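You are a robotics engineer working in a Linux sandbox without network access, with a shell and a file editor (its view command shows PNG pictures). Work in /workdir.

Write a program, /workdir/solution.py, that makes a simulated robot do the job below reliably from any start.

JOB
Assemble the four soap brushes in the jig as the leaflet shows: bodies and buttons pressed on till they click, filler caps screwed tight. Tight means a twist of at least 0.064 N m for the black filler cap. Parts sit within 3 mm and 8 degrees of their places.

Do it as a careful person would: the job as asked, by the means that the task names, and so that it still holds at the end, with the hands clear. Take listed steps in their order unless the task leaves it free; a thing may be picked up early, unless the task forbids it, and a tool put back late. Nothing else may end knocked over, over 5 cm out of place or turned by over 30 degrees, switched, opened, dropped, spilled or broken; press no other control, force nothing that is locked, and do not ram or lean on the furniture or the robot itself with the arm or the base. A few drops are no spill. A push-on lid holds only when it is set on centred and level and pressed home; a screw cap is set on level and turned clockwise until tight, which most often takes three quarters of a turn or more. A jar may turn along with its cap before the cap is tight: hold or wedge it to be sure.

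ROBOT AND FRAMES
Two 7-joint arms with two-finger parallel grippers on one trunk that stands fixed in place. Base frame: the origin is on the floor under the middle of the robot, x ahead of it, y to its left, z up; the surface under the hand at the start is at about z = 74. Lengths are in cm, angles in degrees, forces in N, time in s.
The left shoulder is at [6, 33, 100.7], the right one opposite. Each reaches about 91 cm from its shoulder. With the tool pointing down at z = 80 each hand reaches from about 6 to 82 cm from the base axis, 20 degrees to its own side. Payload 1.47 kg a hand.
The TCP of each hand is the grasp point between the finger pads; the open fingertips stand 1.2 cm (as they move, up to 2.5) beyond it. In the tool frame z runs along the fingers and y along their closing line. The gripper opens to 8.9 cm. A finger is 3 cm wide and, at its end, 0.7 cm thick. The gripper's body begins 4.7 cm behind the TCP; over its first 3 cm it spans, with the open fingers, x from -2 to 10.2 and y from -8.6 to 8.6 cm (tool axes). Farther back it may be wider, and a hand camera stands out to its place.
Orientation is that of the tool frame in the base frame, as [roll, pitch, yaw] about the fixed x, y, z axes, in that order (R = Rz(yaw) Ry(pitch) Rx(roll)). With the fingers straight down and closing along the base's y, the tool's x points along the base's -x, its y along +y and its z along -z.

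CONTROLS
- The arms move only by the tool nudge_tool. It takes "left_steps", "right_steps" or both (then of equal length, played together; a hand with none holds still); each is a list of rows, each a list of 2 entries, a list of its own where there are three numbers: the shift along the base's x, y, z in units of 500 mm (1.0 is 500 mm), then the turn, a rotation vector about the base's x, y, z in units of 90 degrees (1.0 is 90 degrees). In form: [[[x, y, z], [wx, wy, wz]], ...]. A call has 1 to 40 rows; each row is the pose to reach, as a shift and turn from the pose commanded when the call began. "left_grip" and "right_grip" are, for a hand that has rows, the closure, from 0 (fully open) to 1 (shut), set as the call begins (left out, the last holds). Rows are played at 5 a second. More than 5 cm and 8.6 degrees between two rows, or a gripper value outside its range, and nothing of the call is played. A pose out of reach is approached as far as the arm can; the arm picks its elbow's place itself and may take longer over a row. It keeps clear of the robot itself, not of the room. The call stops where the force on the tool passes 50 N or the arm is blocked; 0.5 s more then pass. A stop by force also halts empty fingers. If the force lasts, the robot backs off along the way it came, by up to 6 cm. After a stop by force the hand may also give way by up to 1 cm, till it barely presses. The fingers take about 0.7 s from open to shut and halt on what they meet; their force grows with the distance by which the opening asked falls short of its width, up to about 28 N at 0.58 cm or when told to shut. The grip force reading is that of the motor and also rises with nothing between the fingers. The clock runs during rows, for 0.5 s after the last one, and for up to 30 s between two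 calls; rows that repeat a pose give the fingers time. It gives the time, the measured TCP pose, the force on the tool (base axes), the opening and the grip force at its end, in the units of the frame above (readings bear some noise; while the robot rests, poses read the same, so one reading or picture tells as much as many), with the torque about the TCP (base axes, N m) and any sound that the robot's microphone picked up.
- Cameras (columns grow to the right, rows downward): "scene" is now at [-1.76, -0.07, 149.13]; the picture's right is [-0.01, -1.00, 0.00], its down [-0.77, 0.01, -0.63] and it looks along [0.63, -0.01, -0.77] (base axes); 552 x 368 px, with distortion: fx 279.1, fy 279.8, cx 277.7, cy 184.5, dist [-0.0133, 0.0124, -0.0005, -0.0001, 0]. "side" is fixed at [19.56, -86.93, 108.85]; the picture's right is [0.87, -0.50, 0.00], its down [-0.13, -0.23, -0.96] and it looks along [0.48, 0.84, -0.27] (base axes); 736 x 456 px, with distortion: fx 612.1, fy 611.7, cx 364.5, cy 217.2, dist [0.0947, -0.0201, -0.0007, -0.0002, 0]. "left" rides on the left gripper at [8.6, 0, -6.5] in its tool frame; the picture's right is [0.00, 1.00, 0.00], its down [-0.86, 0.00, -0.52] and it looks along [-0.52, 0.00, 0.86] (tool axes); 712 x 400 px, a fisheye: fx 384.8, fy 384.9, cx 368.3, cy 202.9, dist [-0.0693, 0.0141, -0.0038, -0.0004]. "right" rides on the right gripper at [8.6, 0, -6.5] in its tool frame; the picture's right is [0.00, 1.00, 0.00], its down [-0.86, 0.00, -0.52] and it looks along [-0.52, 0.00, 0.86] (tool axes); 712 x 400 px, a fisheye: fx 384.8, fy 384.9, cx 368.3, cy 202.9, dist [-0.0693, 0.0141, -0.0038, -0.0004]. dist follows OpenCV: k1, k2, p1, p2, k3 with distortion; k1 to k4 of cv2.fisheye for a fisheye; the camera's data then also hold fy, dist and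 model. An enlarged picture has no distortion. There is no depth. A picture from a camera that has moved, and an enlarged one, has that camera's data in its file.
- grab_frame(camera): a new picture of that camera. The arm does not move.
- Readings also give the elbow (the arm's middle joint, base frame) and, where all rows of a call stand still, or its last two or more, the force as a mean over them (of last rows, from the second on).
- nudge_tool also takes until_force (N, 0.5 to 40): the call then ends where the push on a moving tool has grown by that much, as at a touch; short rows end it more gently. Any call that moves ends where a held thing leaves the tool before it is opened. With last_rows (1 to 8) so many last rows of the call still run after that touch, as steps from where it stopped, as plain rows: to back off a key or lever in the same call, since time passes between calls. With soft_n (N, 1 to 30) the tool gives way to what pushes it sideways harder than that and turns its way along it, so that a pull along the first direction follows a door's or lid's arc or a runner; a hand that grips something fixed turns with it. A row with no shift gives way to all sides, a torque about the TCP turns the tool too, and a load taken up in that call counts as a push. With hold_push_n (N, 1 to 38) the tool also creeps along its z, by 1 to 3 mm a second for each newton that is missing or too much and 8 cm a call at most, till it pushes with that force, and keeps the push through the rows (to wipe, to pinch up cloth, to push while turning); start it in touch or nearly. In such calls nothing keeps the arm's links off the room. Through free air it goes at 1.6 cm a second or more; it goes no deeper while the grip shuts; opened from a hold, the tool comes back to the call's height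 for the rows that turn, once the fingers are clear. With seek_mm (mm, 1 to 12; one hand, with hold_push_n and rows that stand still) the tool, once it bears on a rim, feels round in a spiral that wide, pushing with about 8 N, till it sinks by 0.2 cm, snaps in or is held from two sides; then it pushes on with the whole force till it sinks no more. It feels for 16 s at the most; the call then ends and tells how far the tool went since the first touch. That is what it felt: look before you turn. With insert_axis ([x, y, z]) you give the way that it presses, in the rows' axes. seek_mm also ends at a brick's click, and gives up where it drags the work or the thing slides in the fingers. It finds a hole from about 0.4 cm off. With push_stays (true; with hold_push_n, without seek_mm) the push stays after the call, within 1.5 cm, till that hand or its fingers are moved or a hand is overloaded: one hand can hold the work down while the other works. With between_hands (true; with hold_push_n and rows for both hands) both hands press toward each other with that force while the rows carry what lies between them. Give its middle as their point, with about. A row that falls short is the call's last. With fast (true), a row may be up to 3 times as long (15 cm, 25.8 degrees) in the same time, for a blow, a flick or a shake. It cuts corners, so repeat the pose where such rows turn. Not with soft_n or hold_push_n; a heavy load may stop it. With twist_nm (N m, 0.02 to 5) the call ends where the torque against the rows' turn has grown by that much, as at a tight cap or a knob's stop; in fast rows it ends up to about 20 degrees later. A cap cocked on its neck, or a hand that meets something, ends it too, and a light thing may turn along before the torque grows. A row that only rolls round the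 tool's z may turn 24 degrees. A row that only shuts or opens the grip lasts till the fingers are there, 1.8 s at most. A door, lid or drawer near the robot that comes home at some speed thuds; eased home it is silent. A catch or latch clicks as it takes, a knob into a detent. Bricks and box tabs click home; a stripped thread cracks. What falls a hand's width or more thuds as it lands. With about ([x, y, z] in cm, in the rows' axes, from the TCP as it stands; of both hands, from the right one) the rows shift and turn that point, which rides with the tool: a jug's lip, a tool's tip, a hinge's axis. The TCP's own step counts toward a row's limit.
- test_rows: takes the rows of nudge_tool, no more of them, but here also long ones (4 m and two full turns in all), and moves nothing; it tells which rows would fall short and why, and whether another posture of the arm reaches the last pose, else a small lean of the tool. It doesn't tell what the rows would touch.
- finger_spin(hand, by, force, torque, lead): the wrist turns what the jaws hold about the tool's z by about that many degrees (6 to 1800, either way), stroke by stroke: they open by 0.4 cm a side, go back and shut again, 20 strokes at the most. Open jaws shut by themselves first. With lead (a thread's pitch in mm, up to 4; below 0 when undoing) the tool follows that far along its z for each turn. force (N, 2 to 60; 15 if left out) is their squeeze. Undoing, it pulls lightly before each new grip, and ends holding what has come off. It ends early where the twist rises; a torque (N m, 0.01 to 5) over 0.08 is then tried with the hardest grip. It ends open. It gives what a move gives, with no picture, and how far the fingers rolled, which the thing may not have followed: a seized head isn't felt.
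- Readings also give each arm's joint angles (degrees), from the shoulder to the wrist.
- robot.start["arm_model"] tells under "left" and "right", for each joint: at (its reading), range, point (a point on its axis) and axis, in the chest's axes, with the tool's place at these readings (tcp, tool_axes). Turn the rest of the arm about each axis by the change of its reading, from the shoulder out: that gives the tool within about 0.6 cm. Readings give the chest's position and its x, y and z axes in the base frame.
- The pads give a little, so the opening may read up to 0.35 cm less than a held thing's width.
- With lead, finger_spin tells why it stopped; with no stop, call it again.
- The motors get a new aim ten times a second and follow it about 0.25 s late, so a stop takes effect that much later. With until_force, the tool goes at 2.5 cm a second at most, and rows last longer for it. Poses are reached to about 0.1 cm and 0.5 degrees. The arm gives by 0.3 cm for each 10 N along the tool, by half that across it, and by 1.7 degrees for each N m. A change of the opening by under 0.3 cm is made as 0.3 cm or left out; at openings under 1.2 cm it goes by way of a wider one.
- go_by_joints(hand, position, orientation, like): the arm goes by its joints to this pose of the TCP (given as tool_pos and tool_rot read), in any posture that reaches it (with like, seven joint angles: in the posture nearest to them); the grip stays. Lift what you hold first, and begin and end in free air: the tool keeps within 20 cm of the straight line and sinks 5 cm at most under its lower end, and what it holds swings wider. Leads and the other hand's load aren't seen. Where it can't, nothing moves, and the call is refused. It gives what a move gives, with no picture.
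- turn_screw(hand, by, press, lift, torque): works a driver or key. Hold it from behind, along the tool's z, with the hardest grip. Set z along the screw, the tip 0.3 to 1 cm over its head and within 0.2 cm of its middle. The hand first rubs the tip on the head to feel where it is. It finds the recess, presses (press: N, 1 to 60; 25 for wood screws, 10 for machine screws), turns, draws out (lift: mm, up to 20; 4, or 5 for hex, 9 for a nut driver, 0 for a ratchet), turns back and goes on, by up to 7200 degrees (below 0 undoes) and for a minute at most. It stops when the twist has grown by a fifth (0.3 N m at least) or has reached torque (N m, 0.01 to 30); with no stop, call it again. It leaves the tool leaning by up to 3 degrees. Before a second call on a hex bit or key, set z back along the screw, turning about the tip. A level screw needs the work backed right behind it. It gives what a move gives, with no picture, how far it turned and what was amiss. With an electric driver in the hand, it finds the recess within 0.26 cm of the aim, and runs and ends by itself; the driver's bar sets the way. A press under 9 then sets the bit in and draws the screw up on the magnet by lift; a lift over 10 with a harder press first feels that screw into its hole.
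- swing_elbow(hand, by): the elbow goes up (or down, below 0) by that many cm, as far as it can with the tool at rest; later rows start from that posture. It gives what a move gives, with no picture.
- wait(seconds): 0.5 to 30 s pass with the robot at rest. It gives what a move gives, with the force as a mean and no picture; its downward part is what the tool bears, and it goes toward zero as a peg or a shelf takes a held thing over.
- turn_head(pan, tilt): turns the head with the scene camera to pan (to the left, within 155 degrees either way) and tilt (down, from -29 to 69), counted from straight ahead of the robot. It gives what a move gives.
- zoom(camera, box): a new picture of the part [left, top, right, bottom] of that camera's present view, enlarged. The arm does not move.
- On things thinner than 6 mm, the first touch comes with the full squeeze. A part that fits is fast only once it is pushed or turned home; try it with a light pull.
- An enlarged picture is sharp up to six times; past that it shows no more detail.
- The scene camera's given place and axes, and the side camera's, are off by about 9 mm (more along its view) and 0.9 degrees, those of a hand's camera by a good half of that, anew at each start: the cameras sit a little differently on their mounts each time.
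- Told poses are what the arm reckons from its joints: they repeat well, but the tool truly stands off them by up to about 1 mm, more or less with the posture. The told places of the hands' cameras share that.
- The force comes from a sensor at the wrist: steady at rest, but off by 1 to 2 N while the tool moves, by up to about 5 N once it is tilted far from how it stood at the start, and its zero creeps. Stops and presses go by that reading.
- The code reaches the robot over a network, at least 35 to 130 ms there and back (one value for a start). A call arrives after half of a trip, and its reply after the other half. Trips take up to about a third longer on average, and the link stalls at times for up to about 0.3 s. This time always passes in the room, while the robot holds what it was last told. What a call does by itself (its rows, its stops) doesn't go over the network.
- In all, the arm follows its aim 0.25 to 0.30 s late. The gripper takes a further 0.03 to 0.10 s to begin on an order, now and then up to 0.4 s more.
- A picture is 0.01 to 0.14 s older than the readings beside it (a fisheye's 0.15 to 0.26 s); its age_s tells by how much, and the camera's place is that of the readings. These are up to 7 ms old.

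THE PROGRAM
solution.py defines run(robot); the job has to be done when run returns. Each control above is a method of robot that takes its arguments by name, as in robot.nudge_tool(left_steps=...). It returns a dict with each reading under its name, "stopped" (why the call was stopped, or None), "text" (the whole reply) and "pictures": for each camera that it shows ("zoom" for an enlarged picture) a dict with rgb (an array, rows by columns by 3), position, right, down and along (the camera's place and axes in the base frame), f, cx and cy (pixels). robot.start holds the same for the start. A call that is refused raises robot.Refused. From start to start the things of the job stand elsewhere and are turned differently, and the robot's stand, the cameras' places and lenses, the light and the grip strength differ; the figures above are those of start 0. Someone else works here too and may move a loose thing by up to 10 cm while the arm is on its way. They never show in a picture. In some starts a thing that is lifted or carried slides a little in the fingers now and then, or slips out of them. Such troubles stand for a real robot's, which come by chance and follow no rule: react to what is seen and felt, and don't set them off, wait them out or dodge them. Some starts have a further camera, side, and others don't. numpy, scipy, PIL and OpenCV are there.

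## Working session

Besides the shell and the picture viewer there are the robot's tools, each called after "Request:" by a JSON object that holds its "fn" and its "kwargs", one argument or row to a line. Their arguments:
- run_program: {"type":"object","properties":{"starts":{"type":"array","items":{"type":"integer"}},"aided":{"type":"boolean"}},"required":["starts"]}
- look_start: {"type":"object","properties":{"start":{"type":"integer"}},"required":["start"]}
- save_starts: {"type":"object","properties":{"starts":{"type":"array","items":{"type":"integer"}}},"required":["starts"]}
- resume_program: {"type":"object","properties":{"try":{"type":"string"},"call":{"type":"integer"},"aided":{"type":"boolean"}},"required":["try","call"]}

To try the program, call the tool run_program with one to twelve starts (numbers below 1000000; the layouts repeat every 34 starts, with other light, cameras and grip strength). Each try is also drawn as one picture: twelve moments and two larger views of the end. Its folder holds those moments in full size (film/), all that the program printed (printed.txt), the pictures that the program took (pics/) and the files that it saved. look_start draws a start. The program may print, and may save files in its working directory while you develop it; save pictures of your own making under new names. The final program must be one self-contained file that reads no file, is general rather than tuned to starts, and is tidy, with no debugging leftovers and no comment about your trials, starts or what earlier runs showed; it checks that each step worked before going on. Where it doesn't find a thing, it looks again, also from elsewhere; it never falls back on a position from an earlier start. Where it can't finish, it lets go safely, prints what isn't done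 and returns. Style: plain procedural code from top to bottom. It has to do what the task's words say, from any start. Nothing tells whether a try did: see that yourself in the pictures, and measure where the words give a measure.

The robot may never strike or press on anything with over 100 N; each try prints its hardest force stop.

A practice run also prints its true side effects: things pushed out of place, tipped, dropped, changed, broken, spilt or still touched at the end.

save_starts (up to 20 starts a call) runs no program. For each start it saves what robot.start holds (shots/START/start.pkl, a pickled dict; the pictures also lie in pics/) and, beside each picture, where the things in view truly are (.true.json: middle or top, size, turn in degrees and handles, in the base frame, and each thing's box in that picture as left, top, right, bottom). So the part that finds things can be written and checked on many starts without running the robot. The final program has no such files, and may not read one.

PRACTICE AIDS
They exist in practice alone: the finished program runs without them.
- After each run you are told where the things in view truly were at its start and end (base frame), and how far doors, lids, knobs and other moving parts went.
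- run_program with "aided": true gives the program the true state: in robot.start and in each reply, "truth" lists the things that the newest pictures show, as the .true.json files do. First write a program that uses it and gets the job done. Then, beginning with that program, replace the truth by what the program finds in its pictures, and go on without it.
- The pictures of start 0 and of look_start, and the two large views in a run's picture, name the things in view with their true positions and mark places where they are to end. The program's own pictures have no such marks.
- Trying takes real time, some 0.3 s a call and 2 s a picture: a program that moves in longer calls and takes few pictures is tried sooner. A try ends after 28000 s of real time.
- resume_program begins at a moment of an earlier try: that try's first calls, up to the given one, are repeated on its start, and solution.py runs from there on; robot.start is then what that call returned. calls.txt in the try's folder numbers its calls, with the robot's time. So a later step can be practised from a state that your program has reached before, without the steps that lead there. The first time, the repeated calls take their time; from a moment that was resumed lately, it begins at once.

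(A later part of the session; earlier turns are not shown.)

```bash
cd /workdir; cat src/40_bench.py src/45_stock.py src/50_plan.py
```

```text
# ---------------------------------------------------------------- getting to know the bench

def find_jig():
    """The jig's rough pose as the head sees it. The head turns if the labels are not in view."""
    for pan, tilt in ((None, None), (0, 48), (25, 48), (-25, 48)):
        if pan is not None:
            command("turn_head", pan=pan, tilt=tilt)
        take("scene")
        view = take("scene", box_corners((40, 85), (-30, 40), (TABLE_Z,)))
        clearness, jig = search_jig(view)
        if clearness > 0.07:
            balance_white("scene", [view], jig)
            return jig
    return None


def calibrate_hand(hand, jig):
    """Looks at the labels from several sides to learn how the hand's camera sits and where the jig is."""
    side = 1 if hand == "right" else -1
    target = carried(jig, [LABEL_X, -3 * side, 0])
    views, labels = [], []
    for yaw, tilt, distance, above in ((0, 35, 27, 15), (-40, 22, 22, 5), (0, 38, 19, -8),
                                       (0, 0, 17, 20), (55, 5, 20, 18), (95, 0, 25, 6)):
        pose = eye_pose(target, heading(jig[:3, 0]) + side * yaw, tilt, distance, above)
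        pose = shifted(pose, unit(SHOULDER[hand] - pose[:3, 3]) * max(0, stretch(hand, pose) - 62))
        travel(hand, pose, settle=3)
        views.append(take(hand))
        if len(views) == 1:
            jig = settle_jig(views[0], jig)
            target = carried(jig, [LABEL_X, -3 * side, 0])
        labels.append(find_labels(views[-1], jig, 1.2))
    if min(sum(station in found for found in labels) for station in range(4)) < 2:
        return False
    balance_white(hand, views, jig)
    state["mount_error"][hand], state["jig"][hand], misfit = fit_mount(views, labels, jig, False)
    state["labels"] += labels
    log("cal", hand, misfit, [len(found) for found in labels], state["jig"][hand][:3, 3], heading(state["jig"][hand][:3, 0]))
    return misfit < 1.0


def settle_jig(view, jig):
    """The jig's pose as a nearer picture has it, if that shows the labels clearly."""
    clearness, nearer = search_jig(view)
    return nearer if clearness > 0.07 else jig


def calibrate_head(rough):
    """Makes the head's camera agree with the hands about where the labels are."""
    view = take("scene", carried(rough, box_corners((-10, 10), (-16, 16), (0,))))
    labels = find_labels(view, rough, 1.5)
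    state["mount_error"]["scene"] = fit_mount([view], [labels], state["bench"], True)[0]
    return len(labels) >= 2


def find_leaflet_end():
    """Where the leaflet behind the jig ends on the right: a little beyond the last of its upright lines."""
    cell, ys = 0.1, (-38, 0)
    grid = floor_grid(state["bench"] @ pose_of([26.5, 0, FLOOR_Z], turn("y", -67)), (3, 8), ys, 0, cell)
    logs = np.log(blur(from_above(take("scene", grid.reshape(-1, 3)), grid), 1.5) + 12)
    lines = np.median(np.linalg.norm(np.gradient(logs, axis=1), axis=-1), axis=0)
    log("leaflet", ys[0] + cell * np.argmax(lines > 0.3 * lines.max()) - 2, lines.max())
    return ys[0] + cell * np.argmax(lines > 0.3 * lines.max()) - 2


def read_labels():
    """The colour of each station's label, or None unless there is one of each colour."""
    votes = np.array([[sum(found.get(station, (None, None))[1] == colour for found in state["labels"])
                       for colour in BRUSH_COLOURS] for station in range(4)])
    colours = [BRUSH_COLOURS[index] for index in votes.argmax(1)]
    return colours if len(set(colours)) == 4 else None


def prepare(robot):
    """Parks the hands, finds the jig and calibrates the cameras. Returns whether all that worked."""
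    cameras = HANDS + ("scene",)
    state.clear()
    state.update(robot=robot, reply=robot.start, clicked=False, busy=None, parts=[], lost=[], leads=[], labels=[], jig={},
                 turned=[0.0] * len(STATION_Y), mount_error={camera: np.eye(4) for camera in cameras},
                 white={camera: np.ones(3, np.float32) for camera in cameras})
    state["leaflet end"] = -32.0
    state["aim"] = {hand: tool_pose(hand) for hand in HANDS}
    state["trust"] = {hand: 2 for hand in HANDS}
    state["offsets"] = {hand: [] for hand in HANDS}
    state["lens"] = {camera: view_of(camera, robot.start["pictures"][camera]) for camera in cameras}
    for hand in HANDS:
        move(hand, PARKED[hand])
        swing_to(hand, PARKED[hand])
    rough = find_jig()
    if rough is None:
        return False
    state["bench"] = rough
    for hand in HANDS:
        if not any(calibrate_hand(hand, state["bench"]) for _ in range(2)):
            return False
        state["bench"] = state["jig"][hand]
    park()
    state["ground"] = height_map([carried(state["bench"], block) for block in (MAT, PLATE)])
    state["lowest ground"] = cv2.erode(state["ground"], np.ones((9, 9)))
    state["colours"] = read_labels()
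    if state["colours"] is None or not calibrate_head(rough):
        return False
    state["leaflet end"] = find_leaflet_end()
    return True


# ---------------------------------------------------------------- finding the loose parts

SEEN_HEIGHT = {"pad": 2.0, "body": 1.5, "plunger": 2.0, "button": 0.8, "cap": 0.75}
LOOKS = {"pad": (2.8, 18), "body": (8.8, 26), "plunger": (1.5, 17), "button": (1.5, 17), "cap": (1.5, 17)}


def new_part(kind, colour, place, yaw=0.0, score=1.0):
    """A part that is thought to stand upright with its middle over a place."""
    pose = pose_of([*place[:2], height_at(state["ground"], place)], state["bench"][:3, :3] @ turn("z", yaw))
    return {"kind": kind, "colour": colour, "pose": pose @ pose_of([-MIDDLE[kind][0], 0, 0]), "score": score,
            "measured": False, "placed": False, "failed": [], "relays": 0, "presses": 0}


def alike(part, others):
    return [other for other in others if (other["kind"], other["colour"]) == (part["kind"], part["colour"])]


def near_any(part, others):
    return any(np.linalg.norm(middle_of(part) - middle_of(other)) < 1.7 for other in alike(part, others))


def covered(view, frame, corner, cell, shape, blocks):
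    """Where the blocks hide a level grid from a camera."""
    mask, eye = np.zeros(shape, np.uint8), carried(inverse(frame), view["pose"][:3, 3])
    for block in blocks:
        rays = carried(inverse(frame), block) - eye
        flat = eye[:2] - rays[:, :2] * eye[2] / rays[:, 2:]
        cv2.fillConvexPoly(mask, cv2.convexHull(np.int32(np.rint((flat - corner) / cell))[:, ::-1].copy()), 1)
    return mask


def peaks(score, least, apart):
    """Cells where a score tops its surroundings, the best first."""
    score, found = score.copy(), []
    while score.max() > least and len(found) < 8:
        row, column = np.unravel_index(score.argmax(), score.shape)
        found.append((float(score.max()), row, column))
        cv2.circle(score, (int(column), int(row)), apart, 0, -1)
    return found


def blobs(mask, size):
    """How much of a square of this size a mask fills, not counting long lines such as the mat's edge."""
    lines = [cv2.morphologyEx(blur(mask, 1.5), cv2.MORPH_OPEN, np.ones(shape)) for shape in ((1, 55), (55, 1))]
    return cv2.blur(mask - 0.7 * np.maximum(*lines), (size, size))


def spot_parts(view, xs, ys):
    """Loose parts that a picture shows in an area of the bench, with rough poses."""
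    cell, bench = 0.1, state["bench"]
    frame = bench @ pose_of([0, 0, -0.5])
    grid = floor_grid(frame, xs, ys, 0, cell)
    image = from_above(view, grid)

    def hidden(blocks, margin):
        mask = covered(view, frame, np.array([xs[0], ys[0]]), cell, grid.shape[:2], blocks)
        return cv2.dilate(mask, np.ones((margin, margin), np.uint8)) > 0

    def sighting(kind, colour, score, row, column, yaw=0.0):
        eye, place = view["pose"][:3, 3], grid[int(row), int(column)]
        for _ in range(2):
            place = eye + (place - eye) * (height_at(state["ground"], place) + SEEN_HEIGHT[kind] - eye[2]) / (place - eye)[2]
        return new_part(kind, colour, place, yaw, score)

    done = [block for part in state["parts"] if part["placed"] for block in blocks_of(part)]
    tags = [carried(bench, box_corners((-4.3, -3.1), (y - 1.5, y + 1.5), (0,))) for y in STATION_Y]
    foot = leaflet_blocks()[0]
    fixtures = [carried(bench, block) for block in BINS + [foot + [3, 0, 0]]]
    behind_shoulder = (grid[..., 0] < 27.5) & (np.abs(grid[..., 1]) > 25)
    free = ~hidden(done + tags + fixtures, 9) & ~behind_shoulder & (image.sum(-1) > 0)
    found, coloured = [], np.zeros(free.shape, np.uint8)
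    for colour in BRUSH_COLOURS:
        mask = cv2.morphologyEx(np.uint8(colour_mask(image, colour) * free > 0.5), cv2.MORPH_OPEN, np.ones((5, 5)))
        for contour in cv2.findContours(mask, cv2.RETR_EXTERNAL, cv2.CHAIN_APPROX_SIMPLE)[0]:
            (column, row), sides, angle = cv2.minAreaRect(contour)
            area, length = cv2.contourArea(contour) * cell ** 2, max(sides) * cell
            if area > 2.5:
                kind = "body" if length > 9 else "pad"
                yaw = 90 - angle if sides[0] > sides[1] else -angle
                found.append(sighting(kind, colour, min(area / 10, 1), row, column, yaw))
                cv2.drawContours(coloured, [contour], 0, 1, -1)
    orange = colour_mask(image, "orange") * free
    found += [sighting("button", "orange", *peak) for peak in peaks(cv2.blur(orange, (17, 17)), 0.4, 19)]

    jig = hidden([carried(bench, block) for block in [PLATE, foot] + FENCES + CRADLES], 7)
    mat = hidden([carried(bench, MAT)], 1) & free & ~jig
    plain = np.where(jig[..., None] | ~free[..., None], np.median(image[mat], axis=0) if mat.any() else 0, image)
    backdrop = cv2.medianBlur(np.uint8(np.clip(plain, 0, 255)), 71).astype(np.float32)
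    free &= ~jig & ~hidden([block for part in found for block in blocks_of(part)], 7) & (coloured == 0)
    dark = ramp(image[..., 0] / (backdrop[..., 0] + 1), 0.8, 0.62) * free
    dark *= ramp(image[..., 0] / (image[..., 2] + 6), 1.45, 1.2)
    dark *= 1 - 0.4 * hidden([carried(bench, block) for block in HOLDERS], 1)
    found += [sighting("cap", "black", *peak) for peak in peaks(blobs(dark, 19), 0.4, 19)]
    bright = ramp(image.min(-1) / (cv2.dilate(backdrop.min(-1), np.ones((41, 41))) + 1), 1.05, 1.45) * free
    found += [sighting("plunger", "white", *peak) for peak in peaks(blobs(bright, 9), 0.2, 22)]
    return found


def settled(part, pose):
    """A measured pose, made exactly level and set on the ground if it nearly is. A round part's y is level."""
    kind, lean = part["kind"], angle_between(pose[:3, 2], UP)
    if kind in ROUND:
        pose = pose_of(pose[:3, 3], turn("z", heading(pose[:3, 2])) @ turn("y", lean))
    excess = lean - 90 * round(lean / 90)
    if abs(excess) > {"body": 1.5, "pad": 4}.get(kind, 7):
        return pose
    middle, rotation = carried(pose, MIDDLE[kind]), turn(unit(np.cross(UP, pose[:3, 2])), -excess) @ pose[:3, :3]
    pose = pose_of(middle - rotation @ MIDDLE[kind], rotation)
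    gap = carried(pose, np.vstack(BLOCKS[kind]))[:, 2].min() - height_at(state["ground"], middle)
    return shifted(pose, -gap * UP) if abs(gap) < 0.4 else pose


def locate(part, slack=1.7):
    """Measures a part within slack of its rough place, from two or three sides. Returns whether it is there."""
    (radius, distance), place = LOOKS[part["kind"]], middle_of(part)
    distance += slack - 1.7
    part["measured"], hand, views = False, looking_hand(place, distance), []
    for _ in range(3):
        view = look(hand, place, radius + slack, distance, views)
        views += [view] if view else []
        if view and len(views) > 1:
            pose, share = fit_loose(views, part, slack)
            log("locate", part["kind"], part["colour"], hand, place, slack, "->", desc(pose), "share", share, versus(part, pose))
            if share <= 0.6 or DUMP_ALL: dump(part["kind"], views=views, part=part, slack=slack)  # DEV
            if share > (0.6 if slack < 2 else 0.3):
                part.update(pose=settled(part, pose), measured=True)
                return slack < 2 or locate(part)
    return False


def examine(sightings):
    """Takes new sightings into the list of parts, looks closely at what is unsure and strikes off what isn't there."""
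    for sighting in sorted(sightings, key=lambda part: -part["score"]):
        if not near_any(sighting, state["parts"]):
            state["parts"].append(sighting)
    unsure = [part for part in state["parts"] if not part["measured"]]
    for part in sorted(unsure, key=lambda part: (-min(part["score"], 0.7), -middle_of(part)[1])):
        known = [other for other in alike(part, state["parts"]) if other["measured"]]
        if len(known) >= (4 if part["kind"] in ROUND else 1) or not locate(part):
            state["parts"] = [other for other in state["parts"] if other is not part]
            state["leads"].append(middle_of(part))


def survey():
    """Brings the list of loose parts up to date with the head's pictures."""
    park()
    sightings, state["leads"] = [], []
    for xs, ys in (((-32, 36), (-56, 4)), ((-32, 28), (-4, 46))):
        view = take("scene", carried(state["bench"], box_corners(xs, ys, (FLOOR_Z, 1))))
        sightings += spot_parts(view, xs, ys)
        dump("survey", views=[view], xs=xs, ys=ys)  # DEV
    log("survey", [(kind, sum(part["kind"] == kind for part in sightings)) for kind in KINDS])
    for part in state["parts"]:
        if not part["placed"] and not near_any(part, sightings):
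            part.update(measured=False, score=2.0)
    examine(sightings)


def loose(kind, colour):
    return [part for part in state["parts"]
            if (part["kind"], part["colour"]) == (kind, colour) and part["measured"] and not part["placed"]]


def search(kind, colour):
    """Looks for a missing part: with the head, where it was lost, at unexplained things, in the jig, everywhere."""
    survey()
    places = [middle_of(lost) for lost in alike({"kind": kind, "colour": colour}, state["lost"])[::-1]]
    places += state["leads"][:6] + [carried(state["bench"], [x, y, 0]) for y in (-10, 0, 10) for x in (0, 11)]
    for index, place in enumerate(places):
        guess = new_part(kind, colour, place)
        fresh = all(np.linalg.norm(place[:2] - other[:2]) > 2.5 for other in places[:index])
        if fresh and not loose(kind, colour) and locate(guess, 6):
            state["parts"].append(guess)
    for y in (-28, -46, -10, 8, 26, 40):
        for x in (10, -8, -26):
            place = carried(state["bench"], [x, y, MAT_Z])
            view = None if loose(kind, colour) else look(looking_hand(place, 32), place, 15, 32)
            if view:
                examine(spot_parts(view, (x - 11, x + 11), (y - 11, y + 11)))


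# ---------------------------------------------------------------- choosing how to hold a part
# A hold is a pose of the tool in a part's frame. A grip names the point that is held, the hand's
# spin and roll about the part, the width there, and how much worse than the best grip it is.

GRIPS = {
    "pad": [((0, 0, 1.85), 0, 0, 3.0, 0.0), ((0, 0, 1.85), 90, 0, 4.6, 0.5), ((0, 0.8, 1.85), 90, 0, 4.6, 3.0),
            ((0, -0.8, 1.85), 90, 0, 4.6, 3.0), ((0, 0, 0.9), 0, 0, 2.9, 3.5), ((0, 0, 0.9), 90, 0, 4.5, 4.0)],
    "body": [((x, 0, z), spin, roll, width, cost + shallow) for spin in (0, 180)
             for z, roll, shallow in ((1.2, 0, 0), (1.55, 0, 3), (0.8, 180, 0), (0.45, 180, 3))
             for x, width, cost in ((0, 3.4, 0.0), (4.8, 2.7, 1.5), (10.6, 3.0, 2.5), (-1.1, 3.4, 4), (11.6, 3.0, 5))]
    + [((x, -roll / reach, 1), spin, roll, 2.0, cost + shallow) for spin in (0, 180) for roll in (90, -90)
       for reach, shallow in ((250, 0), (100, 3)) for x, cost in ((4.8, 0), (0.5, 1), (8, 1), (-1.4, 4), (12.6, 6))]
    + [((NECK_X, 0, 2.45), spin, 0, 1.4, 6.0) for spin in (0, 90, 180, 270)],
    "plunger": [((0, 0, 1.8), 0, 0, 1.2, 0.0), ((0, 0, 1.2), 0, 0, 1.2, 0.7), ((0, 0, 2.1), 0, 0, 1.2, 1.5),
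                ((0, 0, 1.2), 0, 90, 2.4, 2.0)],
    "button": [((0, 0, 0.65), 0, 0, 2.2, 0.0), ((0, 0, 0.4), 0, 0, 2.2, 2.0), ((0, 0, 0.9), 0, 0, 2.2, 2.0),
               ((0, -0.3, 0.65), 0, 90, 1.3, 2.0)],
    "cap": [((0, 0, 0.7), 0, 0, 2.17, 0.0), ((0, 0, 0.4), 0, 0, 2.17, 2.0), ((0, 0, 1.0), 0, 0, 2.17, 2.0),
            ((0, -0.3, 0.7), 0, 90, 1.4, 2.0)],
}
SPINS = {kind: np.array([pose_of(rotation=turn("z", spin)) for spin in range(0, 360, step)])
         for kind, step in zip(KINDS, (180, 360, 15, 15, 15))}
SEATS = {"pad": (0, 0, 0), "body": (0, 0, 2.2), "plunger": (0, 0, 2.6), "button": (0, 0, 4.15), "cap": (NECK_X, 0, 4.2)}
FINGER_GAP = 0.9
STROKE = 96


def seat_of(hand, kind, station):
    """Where a part belongs, in one hand's reckoning or, without a hand, in that of the maps."""
    return state["jig"].get(hand, state["bench"]) @ pose_of(np.add(SEATS[kind], [0, STATION_Y[station], 0]))


def meets_fingers(kind, hold, width):
    """Whether something else of a part stands in the way of fingers that grip this width of it."""
    x, y, z = carried(inverse(hold), EDGES[kind][:, :3]).T
    return np.any((np.abs(x) < 1.65) & (z < fingertip(width) + 0.08) & (np.abs(np.abs(y) - width / 2 - 1.15) < 1))


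@functools.cache
def holds_of(kind):
    """All holds on a kind of part, with the points and widths that they grip and how insecure they are."""
    holds = []
    for point, spin, roll, width, cost in GRIPS[kind]:
        tilts = range(-20, 56, 5) if kind == "body" or roll else range(-180, 180, 5)
        for rotation in (turn("x", roll) @ tool_rotation(spin, tilt) for tilt in tilts):
            for across in (0, -0.6, 0.6, -0.9, 0.9, -1.2, 1.2):
                for depth in (0.15, 0.3, 0.42, 0.6):
                    insecurity = cost + 0.35 * abs(across) + 2.5 * ramp(min(depth, 1.5 - abs(across)), 0.65, 0.1) ** 2
                    hold = pose_of(point - rotation @ [across, 0, fingertip(width) - depth], rotation)
                    if not meets_fingers(kind, hold, width):
                        holds.append((hold, point, width, insecurity))
    return [np.array(column, float) for column in zip(*holds)]


def pose_costs(hand, poses, widths, maps, own_map, gap=FINGER_GAP):
    """How awkward and cramped poses are; one row for each hold. The hand must also clear the part itself."""
    costs = strain(hand, poses)
    for width in set(widths):
        for index in np.array_split(np.argwhere(np.isfinite(costs) & (widths == width)[:, None]), 8):
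            index = tuple(index.T)
            fingers = carried(poses[index], finger_points(width, width + gap))
            room = [np.min(fingers[..., 2] - height_at(heights, fingers), axis=-1) for heights in maps]
            blocked = (room[0] < 0.14) | (clearance(poses[index], hand_points(width + gap), own_map) < 0.3)
            costs[index] += np.where(blocked, np.inf, 1.5 * (room[1] < 0.1) + 0.5 * (room[2] < 0.1))
    return costs


def pick_options(hand, part, holds, widths):
    """For each hold, the best pose to take a part with, its cost and the opening to come with.

    Poses like failed ones cost more. A pad that is hard to get at may be taken askew: the fingers turn it.
    """
    maps, own_map, poses, costs, gaps = obstacles(part), obstacles()[1], [], [], []
    for skew in (0, 14, -14, 28, -28) if part["kind"] == "pad" else (0,):
        gap = FINGER_GAP + abs(skew) * 0.075
        poses.append(part["pose"] @ pose_of(rotation=turn("z", skew)) @ SPINS[part["kind"]] @ holds[:, None])
        askew = np.where(widths < 4, 1 + abs(skew) / 10, np.inf)[:, None] if skew else 0
        costs.append(pose_costs(hand, poses[-1], widths, maps, own_map, gap) + askew)
        gaps += [gap] * len(SPINS[part["kind"]])
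    poses, costs = np.concatenate(poses, axis=1), np.concatenate(costs, axis=1)
    for failed_hand, failed in part["failed"]:
        costs += 3 * (failed_hand == hand) * ramp(np.sum(poses[..., :3, :3] * failed[:3, :3], axis=(-1, -2)), 2.5, 3)
    best = costs.argmin(1)
    return poses[np.arange(len(holds)), best], costs.min(1), widths + np.array(gaps)[best]


def seat_options(hand, part, seat, holds, widths):
    """For each hold, the best spin of a part on its seat and its cost. A cap needs room for a stroke."""
    kind, maps = part["kind"], obstacles(part)
    poses = shifted(seat, UP * (0.6 if kind == "plunger" else 0)) @ SPINS[kind] @ holds[:, None]
    costs = pose_costs(hand, poses, widths, maps, maps[1])
    if kind == "cap":
        costs = np.mean([np.roll(costs, step, 1) for step in range(STROKE // 15 + 1)], axis=0)
    return SPINS[kind][costs.argmin(1)], costs.min(1)


def lean_cost(kind, poses):
    """The cost of letting a part go at a lean: it should fall upright, else on its side, else on its head."""
    lean, safe = angle_between(poses[:, :3, 2], UP), {"pad": 22, "body": 47, "plunger": 11}.get(kind, 31)
    pitch = np.abs(90 - angle_between(poses[:, :3, 0], UP)) * (kind == "body")
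    costs = [np.where(np.abs(lean - rest) <= limit, cost + 4 * np.abs(lean - rest) / limit, np.inf)
             for rest, limit, cost in ((0, safe, 0), (90, 17, 18), (180, 6, 50))]
    return np.min(costs, axis=0) + np.where(pitch > 6, np.inf, pitch / 1.5)


def resting_options(kind, holds, widths):
    """For each hold, the tool's best rotation for setting the part down, how far it then drops, and the cost.

    A body that is held on its side is rolled till it will fall upright.
    """
    leans = [(tilt, 0) for tilt in range(-35, 56, 5)] + [(0, roll) for roll in (46, -46) if kind == "body"]
    rotations, drops, costs = np.array([turn("x", roll) @ tool_rotation(0, tilt) for tilt, roll in leans]), [], []
    sizes, size_index = np.unique(widths, return_inverse=True)
    for (tilt, _), rotation in zip(leans, rotations):
        poses = pose_of(rotation=rotation) @ inverse(holds)
        lowest = carried(poses, np.vstack(BLOCKS[kind]))[..., 2].min(1)
        tips = np.array([np.min(finger_points(size, size + FINGER_GAP) @ rotation[2]) for size in sizes])
        drops.append(np.maximum(lowest + 0.15 - tips[size_index], 0))
        costs.append(np.where(drops[-1] > 0.45, np.inf, 8 * drops[-1] + (tilt / (25 if tilt < 0 else 40)) ** 2)
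                     + lean_cost(kind, poses))
    best = np.argmin(costs, axis=0)
    return rotations[best], np.array(drops)[best, np.arange(len(holds))], np.min(costs, axis=0)


def resting_place(hand, part, hold, width, seat_costs):
    """A free place on the table that suits this hand and the one that takes the part on. Gives pose and cost."""
    kind, bench = part["kind"], state["bench"]
    (rotation,), (drop,), (cost,) = resting_options(kind, hold[None], np.array([width]))
    corners = np.vstack(BLOCKS[kind] + [MIDDLE[kind]])
    spots = floor_grid(bench, (-25, -11), (-24, 25), FLOOR_Z + drop, 4).reshape(-1, 1, 3)
    poses = np.array([pose_of(rotation=turn("z", yaw) @ rotation) for yaw in range(0, 360, 15)]) @ inverse(hold)
    placed = carried(poses, corners)
    poses = np.tile(poses, (len(spots), 1, 1, 1))
    poses[..., :3, 3] += spots - np.column_stack([placed[:, -1, :2], placed[..., 2].min(1)])
    maps = obstacles(part)
    costs = cost + pose_costs(hand, poses @ hold, np.full(len(spots), width), maps, maps[2])
    crowded = cv2.dilate(maps[2], np.ones((31, 31)))
    costs += np.where(height_at(crowded, carried(poses, corners)).max(-1) > spots[..., 2] + 0.1, np.inf, 0)
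    if kind == "body":
        costs += (wrap(heading(poses[..., :3, 0]) - heading(bench[:3, 0])) / 80) ** 2
    elif angle_between(poses[0, 0, :3, 2], UP) > 45:
        costs += (wrap(heading(poses[..., :3, 2]) - heading(SHOULDER[hand] - spots)) / 90) ** 2
    upright = np.array([pose_of(spot + 3 * UP, tool_rotation(0)) for spot in spots[:, 0]])
    costs += np.min([seat_costs[other] + strain(other, upright) for other in HANDS], axis=0)[:, None]
    return poses[np.unravel_index(costs.argmin(), costs.shape)] @ hold, costs.min()


def can_hand_over(kind, holds, points):
    """Whether holds have a body upside down by one end, such that the other hand can take it from its top."""
    return (kind == "body") & (holds[..., 2, 2] > 0.9) & (holds[..., 2, 0] > 0.3) & (np.abs(points[..., 0] - 5.3) > 5)


def plan_for(parts, station):
    """The best way to go on with one of these parts: straight to its seat, or first to a resting place.

    A part that lies close to the seat would be in the way of the others, so it is the only choice.
    """
    kind, plans, relays, seat_costs = parts[0]["kind"], [], [], {}
    place = seat_of(None, kind, station)[:3, 3]
    parts = sorted(parts, key=lambda part: np.linalg.norm(middle_of(part) - place))
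    parts = parts[:1] if np.linalg.norm((middle_of(parts[0]) - place)[:2]) < 4 else parts
    holds, points, widths, insecurity = holds_of(kind)
    resting = np.where(can_hand_over(kind, holds, points), 10, resting_options(kind, holds, widths)[2])
    for hand in HANDS:
        seating = seat_options(hand, parts[0], seat_of(hand, kind, station), holds, widths)[1]
        seating[(points[:, 0] > 9) | (points[:, 0] < 0)] = np.inf
        seat_costs[hand] = np.min(seating + insecurity)
        for part in parts:
            poses, costs, openings = pick_options(hand, part, holds, widths)
            costs += insecurity + 0.4 * (hand != state["busy"])
            for found, onward in ((plans, seating), (relays, resting)):
                best = np.argmin(costs + onward)
                if np.isfinite(costs[best] + onward[best]):
                    found.append({"cost": costs[best] + (seating[best] if found is plans else 2 + 3 * part["relays"]),
                                  "direct": found is plans, "hand": hand, "part": part, "pick": poses[best],
                                  "hold": holds[best], "point": points[best], "width": widths[best],
                                  "opening": openings[best], "seat costs": seat_costs})
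    if all(plan["cost"] > 7 for plan in plans) and not on_thread(parts[0], station):
        for plan in relays:
            if not can_hand_over(kind, plan["hold"], plan["point"]):
                plan["cost"] += resting_place(plan["hand"], plan["part"], plan["hold"], plan["width"], seat_costs)[1]
        plans += [plan for plan in relays if np.isfinite(plan["cost"])]
    return min(plans, key=lambda plan: plan["cost"], default=None)
```

```bash
cd /workdir; cat src/60_hands.py src/62_rake.py
```

```text
# ---------------------------------------------------------------- taking and carrying a part

HOVER = 3.2


def level_axes(pose):
    """Level axes whose x points to the side of the tool's camera."""
    return turn("z", lean_and_yaw(pose)[1])


def lifted(pose, height):
    """A pose raised without the fingers moving along their closing line."""
    return shifted(pose, height * unit(UP - pose[:3, 1] * pose[2, 1]))


def picture_of(hand, *things):
    """An enlarged picture of the given pairs of a model and its pose."""
    points = np.vstack([carried(pose, model["edges"][::5, :3]) for model, pose in things])
    return take(hand, np.vstack([around(point, 1.0) for point in points]))


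def tare(hand):
    """Takes the present force and torque as those of a tool that touches nothing."""
    state["zero"] = np.array([reading(hand, "contact_force"), reading(hand, "ft_torque")]) @ tool_pose(hand)[:3, :3]


def load_on(hand):
    """The force and the torque on the tool since it was tared."""
    return np.array([reading(hand, "contact_force"), reading(hand, "ft_torque")]) - state["zero"] @ tool_pose(hand)[:3, :3].T


def holding(plan):
    return abs(reading(plan["hand"], "width") - plan["width"]) < 0.4


def find_again(part, slack=None):
    """Looks for a part that is not where it was thought to be: first close by, then with the head."""
    part.update(measured=False, placed=False, score=2.0)
    if not (slack and locate(part, slack)):
        state["lost"].append(dict(part))
        survey()


def lose(plan):
    """Goes after a part that has left the fingers."""
    hand, part = plan["hand"], plan["part"]
    log("LOST", part["kind"], tool_pose(hand)[:3, 3], state["reply"]["stopped"], reading(hand, "width"))
    place = carried(tool_pose(hand) @ part["grasp"], MIDDLE[part["kind"]])
    part.update(new_part(part["kind"], part["colour"], place))
    let_go(hand, plan["opening"])
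    find_again(part)


def grip(plan):
    """Shuts the fingers on a part, after checking from just above that it is still there. Returns if it is held."""
    hand, part = plan["hand"], plan["part"]
    if travel(hand, lifted(plan["pick"], HOVER), width=plan["opening"] + 1, settle=2):
        log("NO WAY to pick", state["reply"]["stopped"], tool_pose(hand)[:3, 3], reading(hand, "joint angles"))
        part["failed"].append((hand, plan["pick"]))
        return False
    model = model_of(part["kind"], part["colour"])
    view = picture_of(hand, (model, part["pose"]))
    pose, share = fit_near(view, model, part["pose"], (0.5, 0.5, 0), (0.15, 0.3, 0.02, 0.3, 0.3, 2),
                           level_axes(plan["pick"]))
    log("hover", part["kind"], hand, desc(pose), "moved", pose[:3, 3] - part["pose"][:3, 3], "share", share, versus(part, pose))
    if share < 0.6 or DUMP_ALL: dump("hover", views=[view], part=part, things=[(model, part["pose"])], fits=[pose])  # DEV
    if share < 0.5:
        before = middle_of(part)
        find_again(part)
        if np.linalg.norm(middle_of(part) - before) < 0.3:
            part["failed"].append((hand, plan["pick"]))
        return False
    goal = pose @ inverse(part["pose"]) @ plan["pick"]
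    part["failed"].append((hand, goal))
    move(hand, lifted(goal, HOVER - 0.5), width=plan["opening"], settle=1)
    tare(hand)
    blocked = play(hand, between(hand, state["aim"][hand], goal, step=0.5) + [goal], until_force=6)
    log("down", bool(blocked), tool_pose(hand)[:3, 3] - goal[:3, 3], load_on(hand)[0])
    if not blocked or tool_pose(hand)[2, 3] < goal[2, 3] + 0.1:
        grasp = inverse(tool_pose(hand)) @ goal @ inverse(plan["hold"])
        part["grasp"] = shifted(grasp, [0, -carried(grasp, plan["point"])[1], 0])
        set_width(hand, 0)
        log("shut", reading(hand, "width"), reading(hand, "finger_force"), load_on(hand)[0])
        if holding(plan):
            return True
    log("GRIP FAILED")
    let_go(hand, plan["opening"])
    find_again(part, 1.7)
    return False


def carry(plan, goal):
    """Takes the held part to a pose of the tool. Returns whether it got there."""
    for _ in range(2):
        stopped = holding(plan) and travel(plan["hand"], goal, load=plan["part"], settle=2)
        if stopped: log("CARRY stopped", stopped[:60], tool_pose(plan["hand"])[:3, 3] - goal[:3, 3], reading(plan["hand"], "joint angles"))  # DEV
        if stopped != "fell short":
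            break
    return not stopped and holding(plan)


def descend(hand, goal):
    """Goes down to a pose unless it touches something on the way. Returns why it stopped, if it did."""
    return play(hand, between(hand, state["aim"][hand], goal, step=0.5) + [goal] * 2, until_force=8)


def push(hand, force, lowest):
    """Goes down till it pushes with a force, hears a click or is at the lowest height.

    A light push gives way sideways; a firm one keeps its line, although the arm bends under it.
    """
    line, steady, state["clicked"] = tool_pose(hand)[:2, 3], 0, False
    for _ in range(40):
        felt, place = load_on(hand)[0], tool_pose(hand)[:3, 3]
        side = 0.012 * felt[:2] * ramp(np.linalg.norm(felt[:2]), 0.5, 1.0) + 0.7 * (force > 10) * (line - place[:2])
        steady = steady + 1 if felt[2] > force - 1.5 else 0
        log("     push", place, felt, "room", place[2] - lowest, state["clicked"])
        if state["clicked"] or place[2] < lowest + 0.03 or steady > (0 if force > 10 or side @ side < 2e-4 else 3):
            break
        down = min(np.clip((force - felt[2]) / 22, 0, 0.25), place[2] - lowest + 0.05)
        if play(hand, [shifted(state["aim"][hand], [*side, -down])], loaded=True):
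            break


def unload(hand):
    """Commands the pose that the arm is bent to, so that it stops pushing."""
    play(hand, [pose_of(tool_pose(hand)[:3, 3], state["aim"][hand][:3, :3])], loaded=True)


def let_go(hand, opening):
    """Takes the load off, opens the fingers and lifts them clear."""
    unload(hand)
    set_width(hand, opening)
    move(hand, lifted(state["aim"][hand], HOVER), step=1.5, settle=2)


def withdraw(hand, opening):
    """Opens a hand, draws it back along its fingers and parks it."""
    set_width(hand, opening)
    move(hand, state["aim"][hand] @ pose_of([0, 0, -8]), step=2)
    state["busy"] = hand
    park()


def hand_over(plan):
    """Stands a body that is held upside down on end in the air, and lets the other hand take it from its top."""
    hand, part = plan["hand"], plan["part"]
    other, side = ("right", -1) if hand == "left" else ("left", 1)
    upper = np.sign(plan["hold"][0, 0])
    axes = np.column_stack([upper * UP, np.cross([0, side, 0], upper * UP), [0, side, 0]])
    middle = np.array([carried(state["bench"], [-15, 0, 0])[0], 0, TABLE_Z + 13])
    if not carry(plan, pose_of(middle - axes @ MIDDLE["body"], axes) @ inverse(part["grasp"])):
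        return
    point, width = ((0, 0, 1.2), 3.4) if plan["point"][0] > 5 else ((10.6, 0, 1.2), 3.0)
    rotation = tool_rotation(90 - 90 * upper, -20)
    hold = pose_of(point - rotation[:, 2] * (fingertip(width) - 0.5), rotation)
    goal = tool_pose(hand) @ part["grasp"] @ hold
    swing_to(other, READY[other])
    blocked = move(other, goal @ pose_of([0, 0, -12]), goal @ pose_of([0, 0, -4]), width=width + 2.5, settle=2)
    log("taker", blocked, tool_pose(other)[:3, 3] - goal[:3, 3], reading(other, "joint angles"), reading(hand, "joint angles"))
    if not blocked and holding(plan):
        blocked = play(other, between(other, state["aim"][other], goal, step=0.6) + [goal], until_force=6)
        set_width(other, width + 2.5 if blocked else 0)
    taken_over = dict(plan, hand=other, hold=hold, point=np.array(point), width=width, opening=width + 2.5)
    log("hand over", blocked, reading(other, "width"), reading(other, "contact_force"), reading(hand, "contact_force"))
    if holding(taken_over):
        part["grasp"], hand, other = inverse(hold), other, hand
        plan.update(taken_over)
    withdraw(other, 6.0)
    state["busy"] = hand


def set_down(plan):
    """Puts the held part on a free place of the table and measures how it has come to lie."""
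    hand, part = plan["hand"], plan["part"]
    goal, cost = resting_place(hand, part, inverse(part["grasp"]), plan["width"], plan["seat costs"])
    log("SET DOWN", desc(goal @ part["grasp"]), cost)
    if not (np.isfinite(cost) and carry(plan, shifted(goal, 0.6 * UP))):
        goal = plan["pick"]
        carry(plan, shifted(goal, 0.6 * UP))
    if not holding(plan):
        return lose(plan)
    tare(hand)
    push(hand, 3, goal[2, 3] - 0.4)
    part.update(pose=tool_pose(hand) @ part["grasp"], relays=part["relays"] + 1, failed=[])
    let_go(hand, plan["width"] + (FINGER_GAP if abs(goal[2, 1]) > 0.3 else 2.5))
    find_again(part, 3)


# ---------------------------------------------------------------- freeing a part that no grip fits

LANE_PITCH, LANE_END = 6.6, -2.9


def strokes_for(part):
    """Ways to draw a part toward the robot with the shut fingertips, each as cost, hand and lowest poses.

    In the jig the fingers keep to the lane between two stations. They start behind the part or on top of it.
    """
    bench, heights, strokes = state["bench"], obstacles(part)[0], []
    corners = carried(inverse(bench), np.vstack(blocks_of(part)))
    rear = corners[:, 0].max()
    corners = corners[corners[:, 0] > rear - 2.5]
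    side, top = corners[:, 1].mean(), corners[:, 2].max()
    in_jig = abs(side) < PLATE[:, 1].max() and LANE_END < rear < PLATE[:, 0].max()
    lanes = [LANE_PITCH * round(side / LANE_PITCH)] if in_jig else side + np.arange(-1.5, 1.6, 0.3)
    last = LANE_END + 0.7 if in_jig and part["kind"] in ROUND else max(rear - 2.5, -25)
    spans = [(rear + 2, last, 0)] + [(rear - back, max(rear - back - 3.5, -25), 3 + back) for back in (1, 1.5, 2, 2.5)]
    points = np.vstack([finger_points(0, 0) * [0.9 if in_jig else 1, 1, 1], hand_points(0)])
    for yaw in (0, 90, 180, 270) if part["kind"] == "body" else (90, 270):
        for lean in (0, 10, 20):
            rotation = turn("y", -lean) @ tool_rotation(yaw)
            tool = pose_of(-rotation[:, 2] * fingertip(0), rotation)
            for lane in lanes:
                for first, last, cost in spans:
                    poses = np.array([bench @ shifted(tool, [x, lane, 0]) for x in np.arange(first, last - 0.15, -0.3)])
                    if len(poses) > 5 and abs(lane - side) < 1.9:
                        floor = np.maximum.accumulate(0.05 - clearance(poses, points, heights))
                        poses[:, 2, 3] += floor[np.minimum(np.arange(len(floor)) + 1, len(floor) - 1)]
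                        bite = top - floor[-1] - carried(tool, points)[:, 2].min()
                        cost += abs(lane - side) + 2 * ramp(bite, 1, 0) if bite > 0.03 else np.inf
                        strokes += [(cost + strain(hand, poses).max(), hand, state["jig"][hand] @ inverse(bench) @ poses)
                                    for hand in HANDS]
    return [stroke for stroke in strokes if np.isfinite(stroke[0])]


def drag(hand, stroke):
    """Follows a stroke with a light touch, giving way sideways and rising over what holds the fingers back."""
    axes, index, aside = state["bench"][:3, :3], 0, 0.0
    for _ in range(len(stroke) + 8):
        felt = load_on(hand)[0] @ axes
        held = felt[0] > 5
        index, aside = index + (not held), aside + 0.012 * felt[1] * ramp(abs(felt[1]), 0.5, 1)
        if index == len(stroke):
            break
        height = state["aim"][hand][2, 3] + (0.15 if held else np.clip((felt[2] - 3) / 25, -0.15, 0.2))
        log("     drag", index, carried(inverse(state["bench"]) @ tool_pose(hand), [0, 0, fingertip(0)]), felt)
        if play(hand, [shifted(stroke[index], axes @ [0, aside, max(height - stroke[index][2, 3], 0)])], loaded=True):
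            break


def rake(part):
    """Draws a part toward the robot and finds it again. Returns whether there was a way to try that."""
    _, hand, stroke = min(strokes_for(part), key=lambda stroke: stroke[0], default=(None, None, None))
    log("RAKE", part["kind"], carried(inverse(state["bench"]), middle_of(part)), _, hand, None if hand is None else [carried(inverse(state["bench"]) @ pose, [0, 0, fingertip(0)]) for pose in stroke[[0, -1]]])
    if hand is None or travel(hand, shifted(stroke[0], 5.5 * UP), width=0, settle=2):
        return False
    tare(hand)
    top = np.vstack(blocks_of(part))[:, 2].max() + fingertip(0)
    if not descend(hand, shifted(stroke[0], UP * np.clip(top + 0.5 - stroke[0][2, 3], 0.5, 5))):
        push(hand, 3, stroke[0][2, 3])
        drag(hand, stroke)
    unload(hand)
    way = (tool_pose(hand) - stroke[0])[:3, 3] * [1, 1, 0]
    move(hand, shifted(state["aim"][hand], 5.5 * UP), step=1)
    state["lost"].append(dict(part))
    part.update(pose=shifted(part["pose"], 0.8 * way), failed=[])
    find_again(part, 4)
    return True
```

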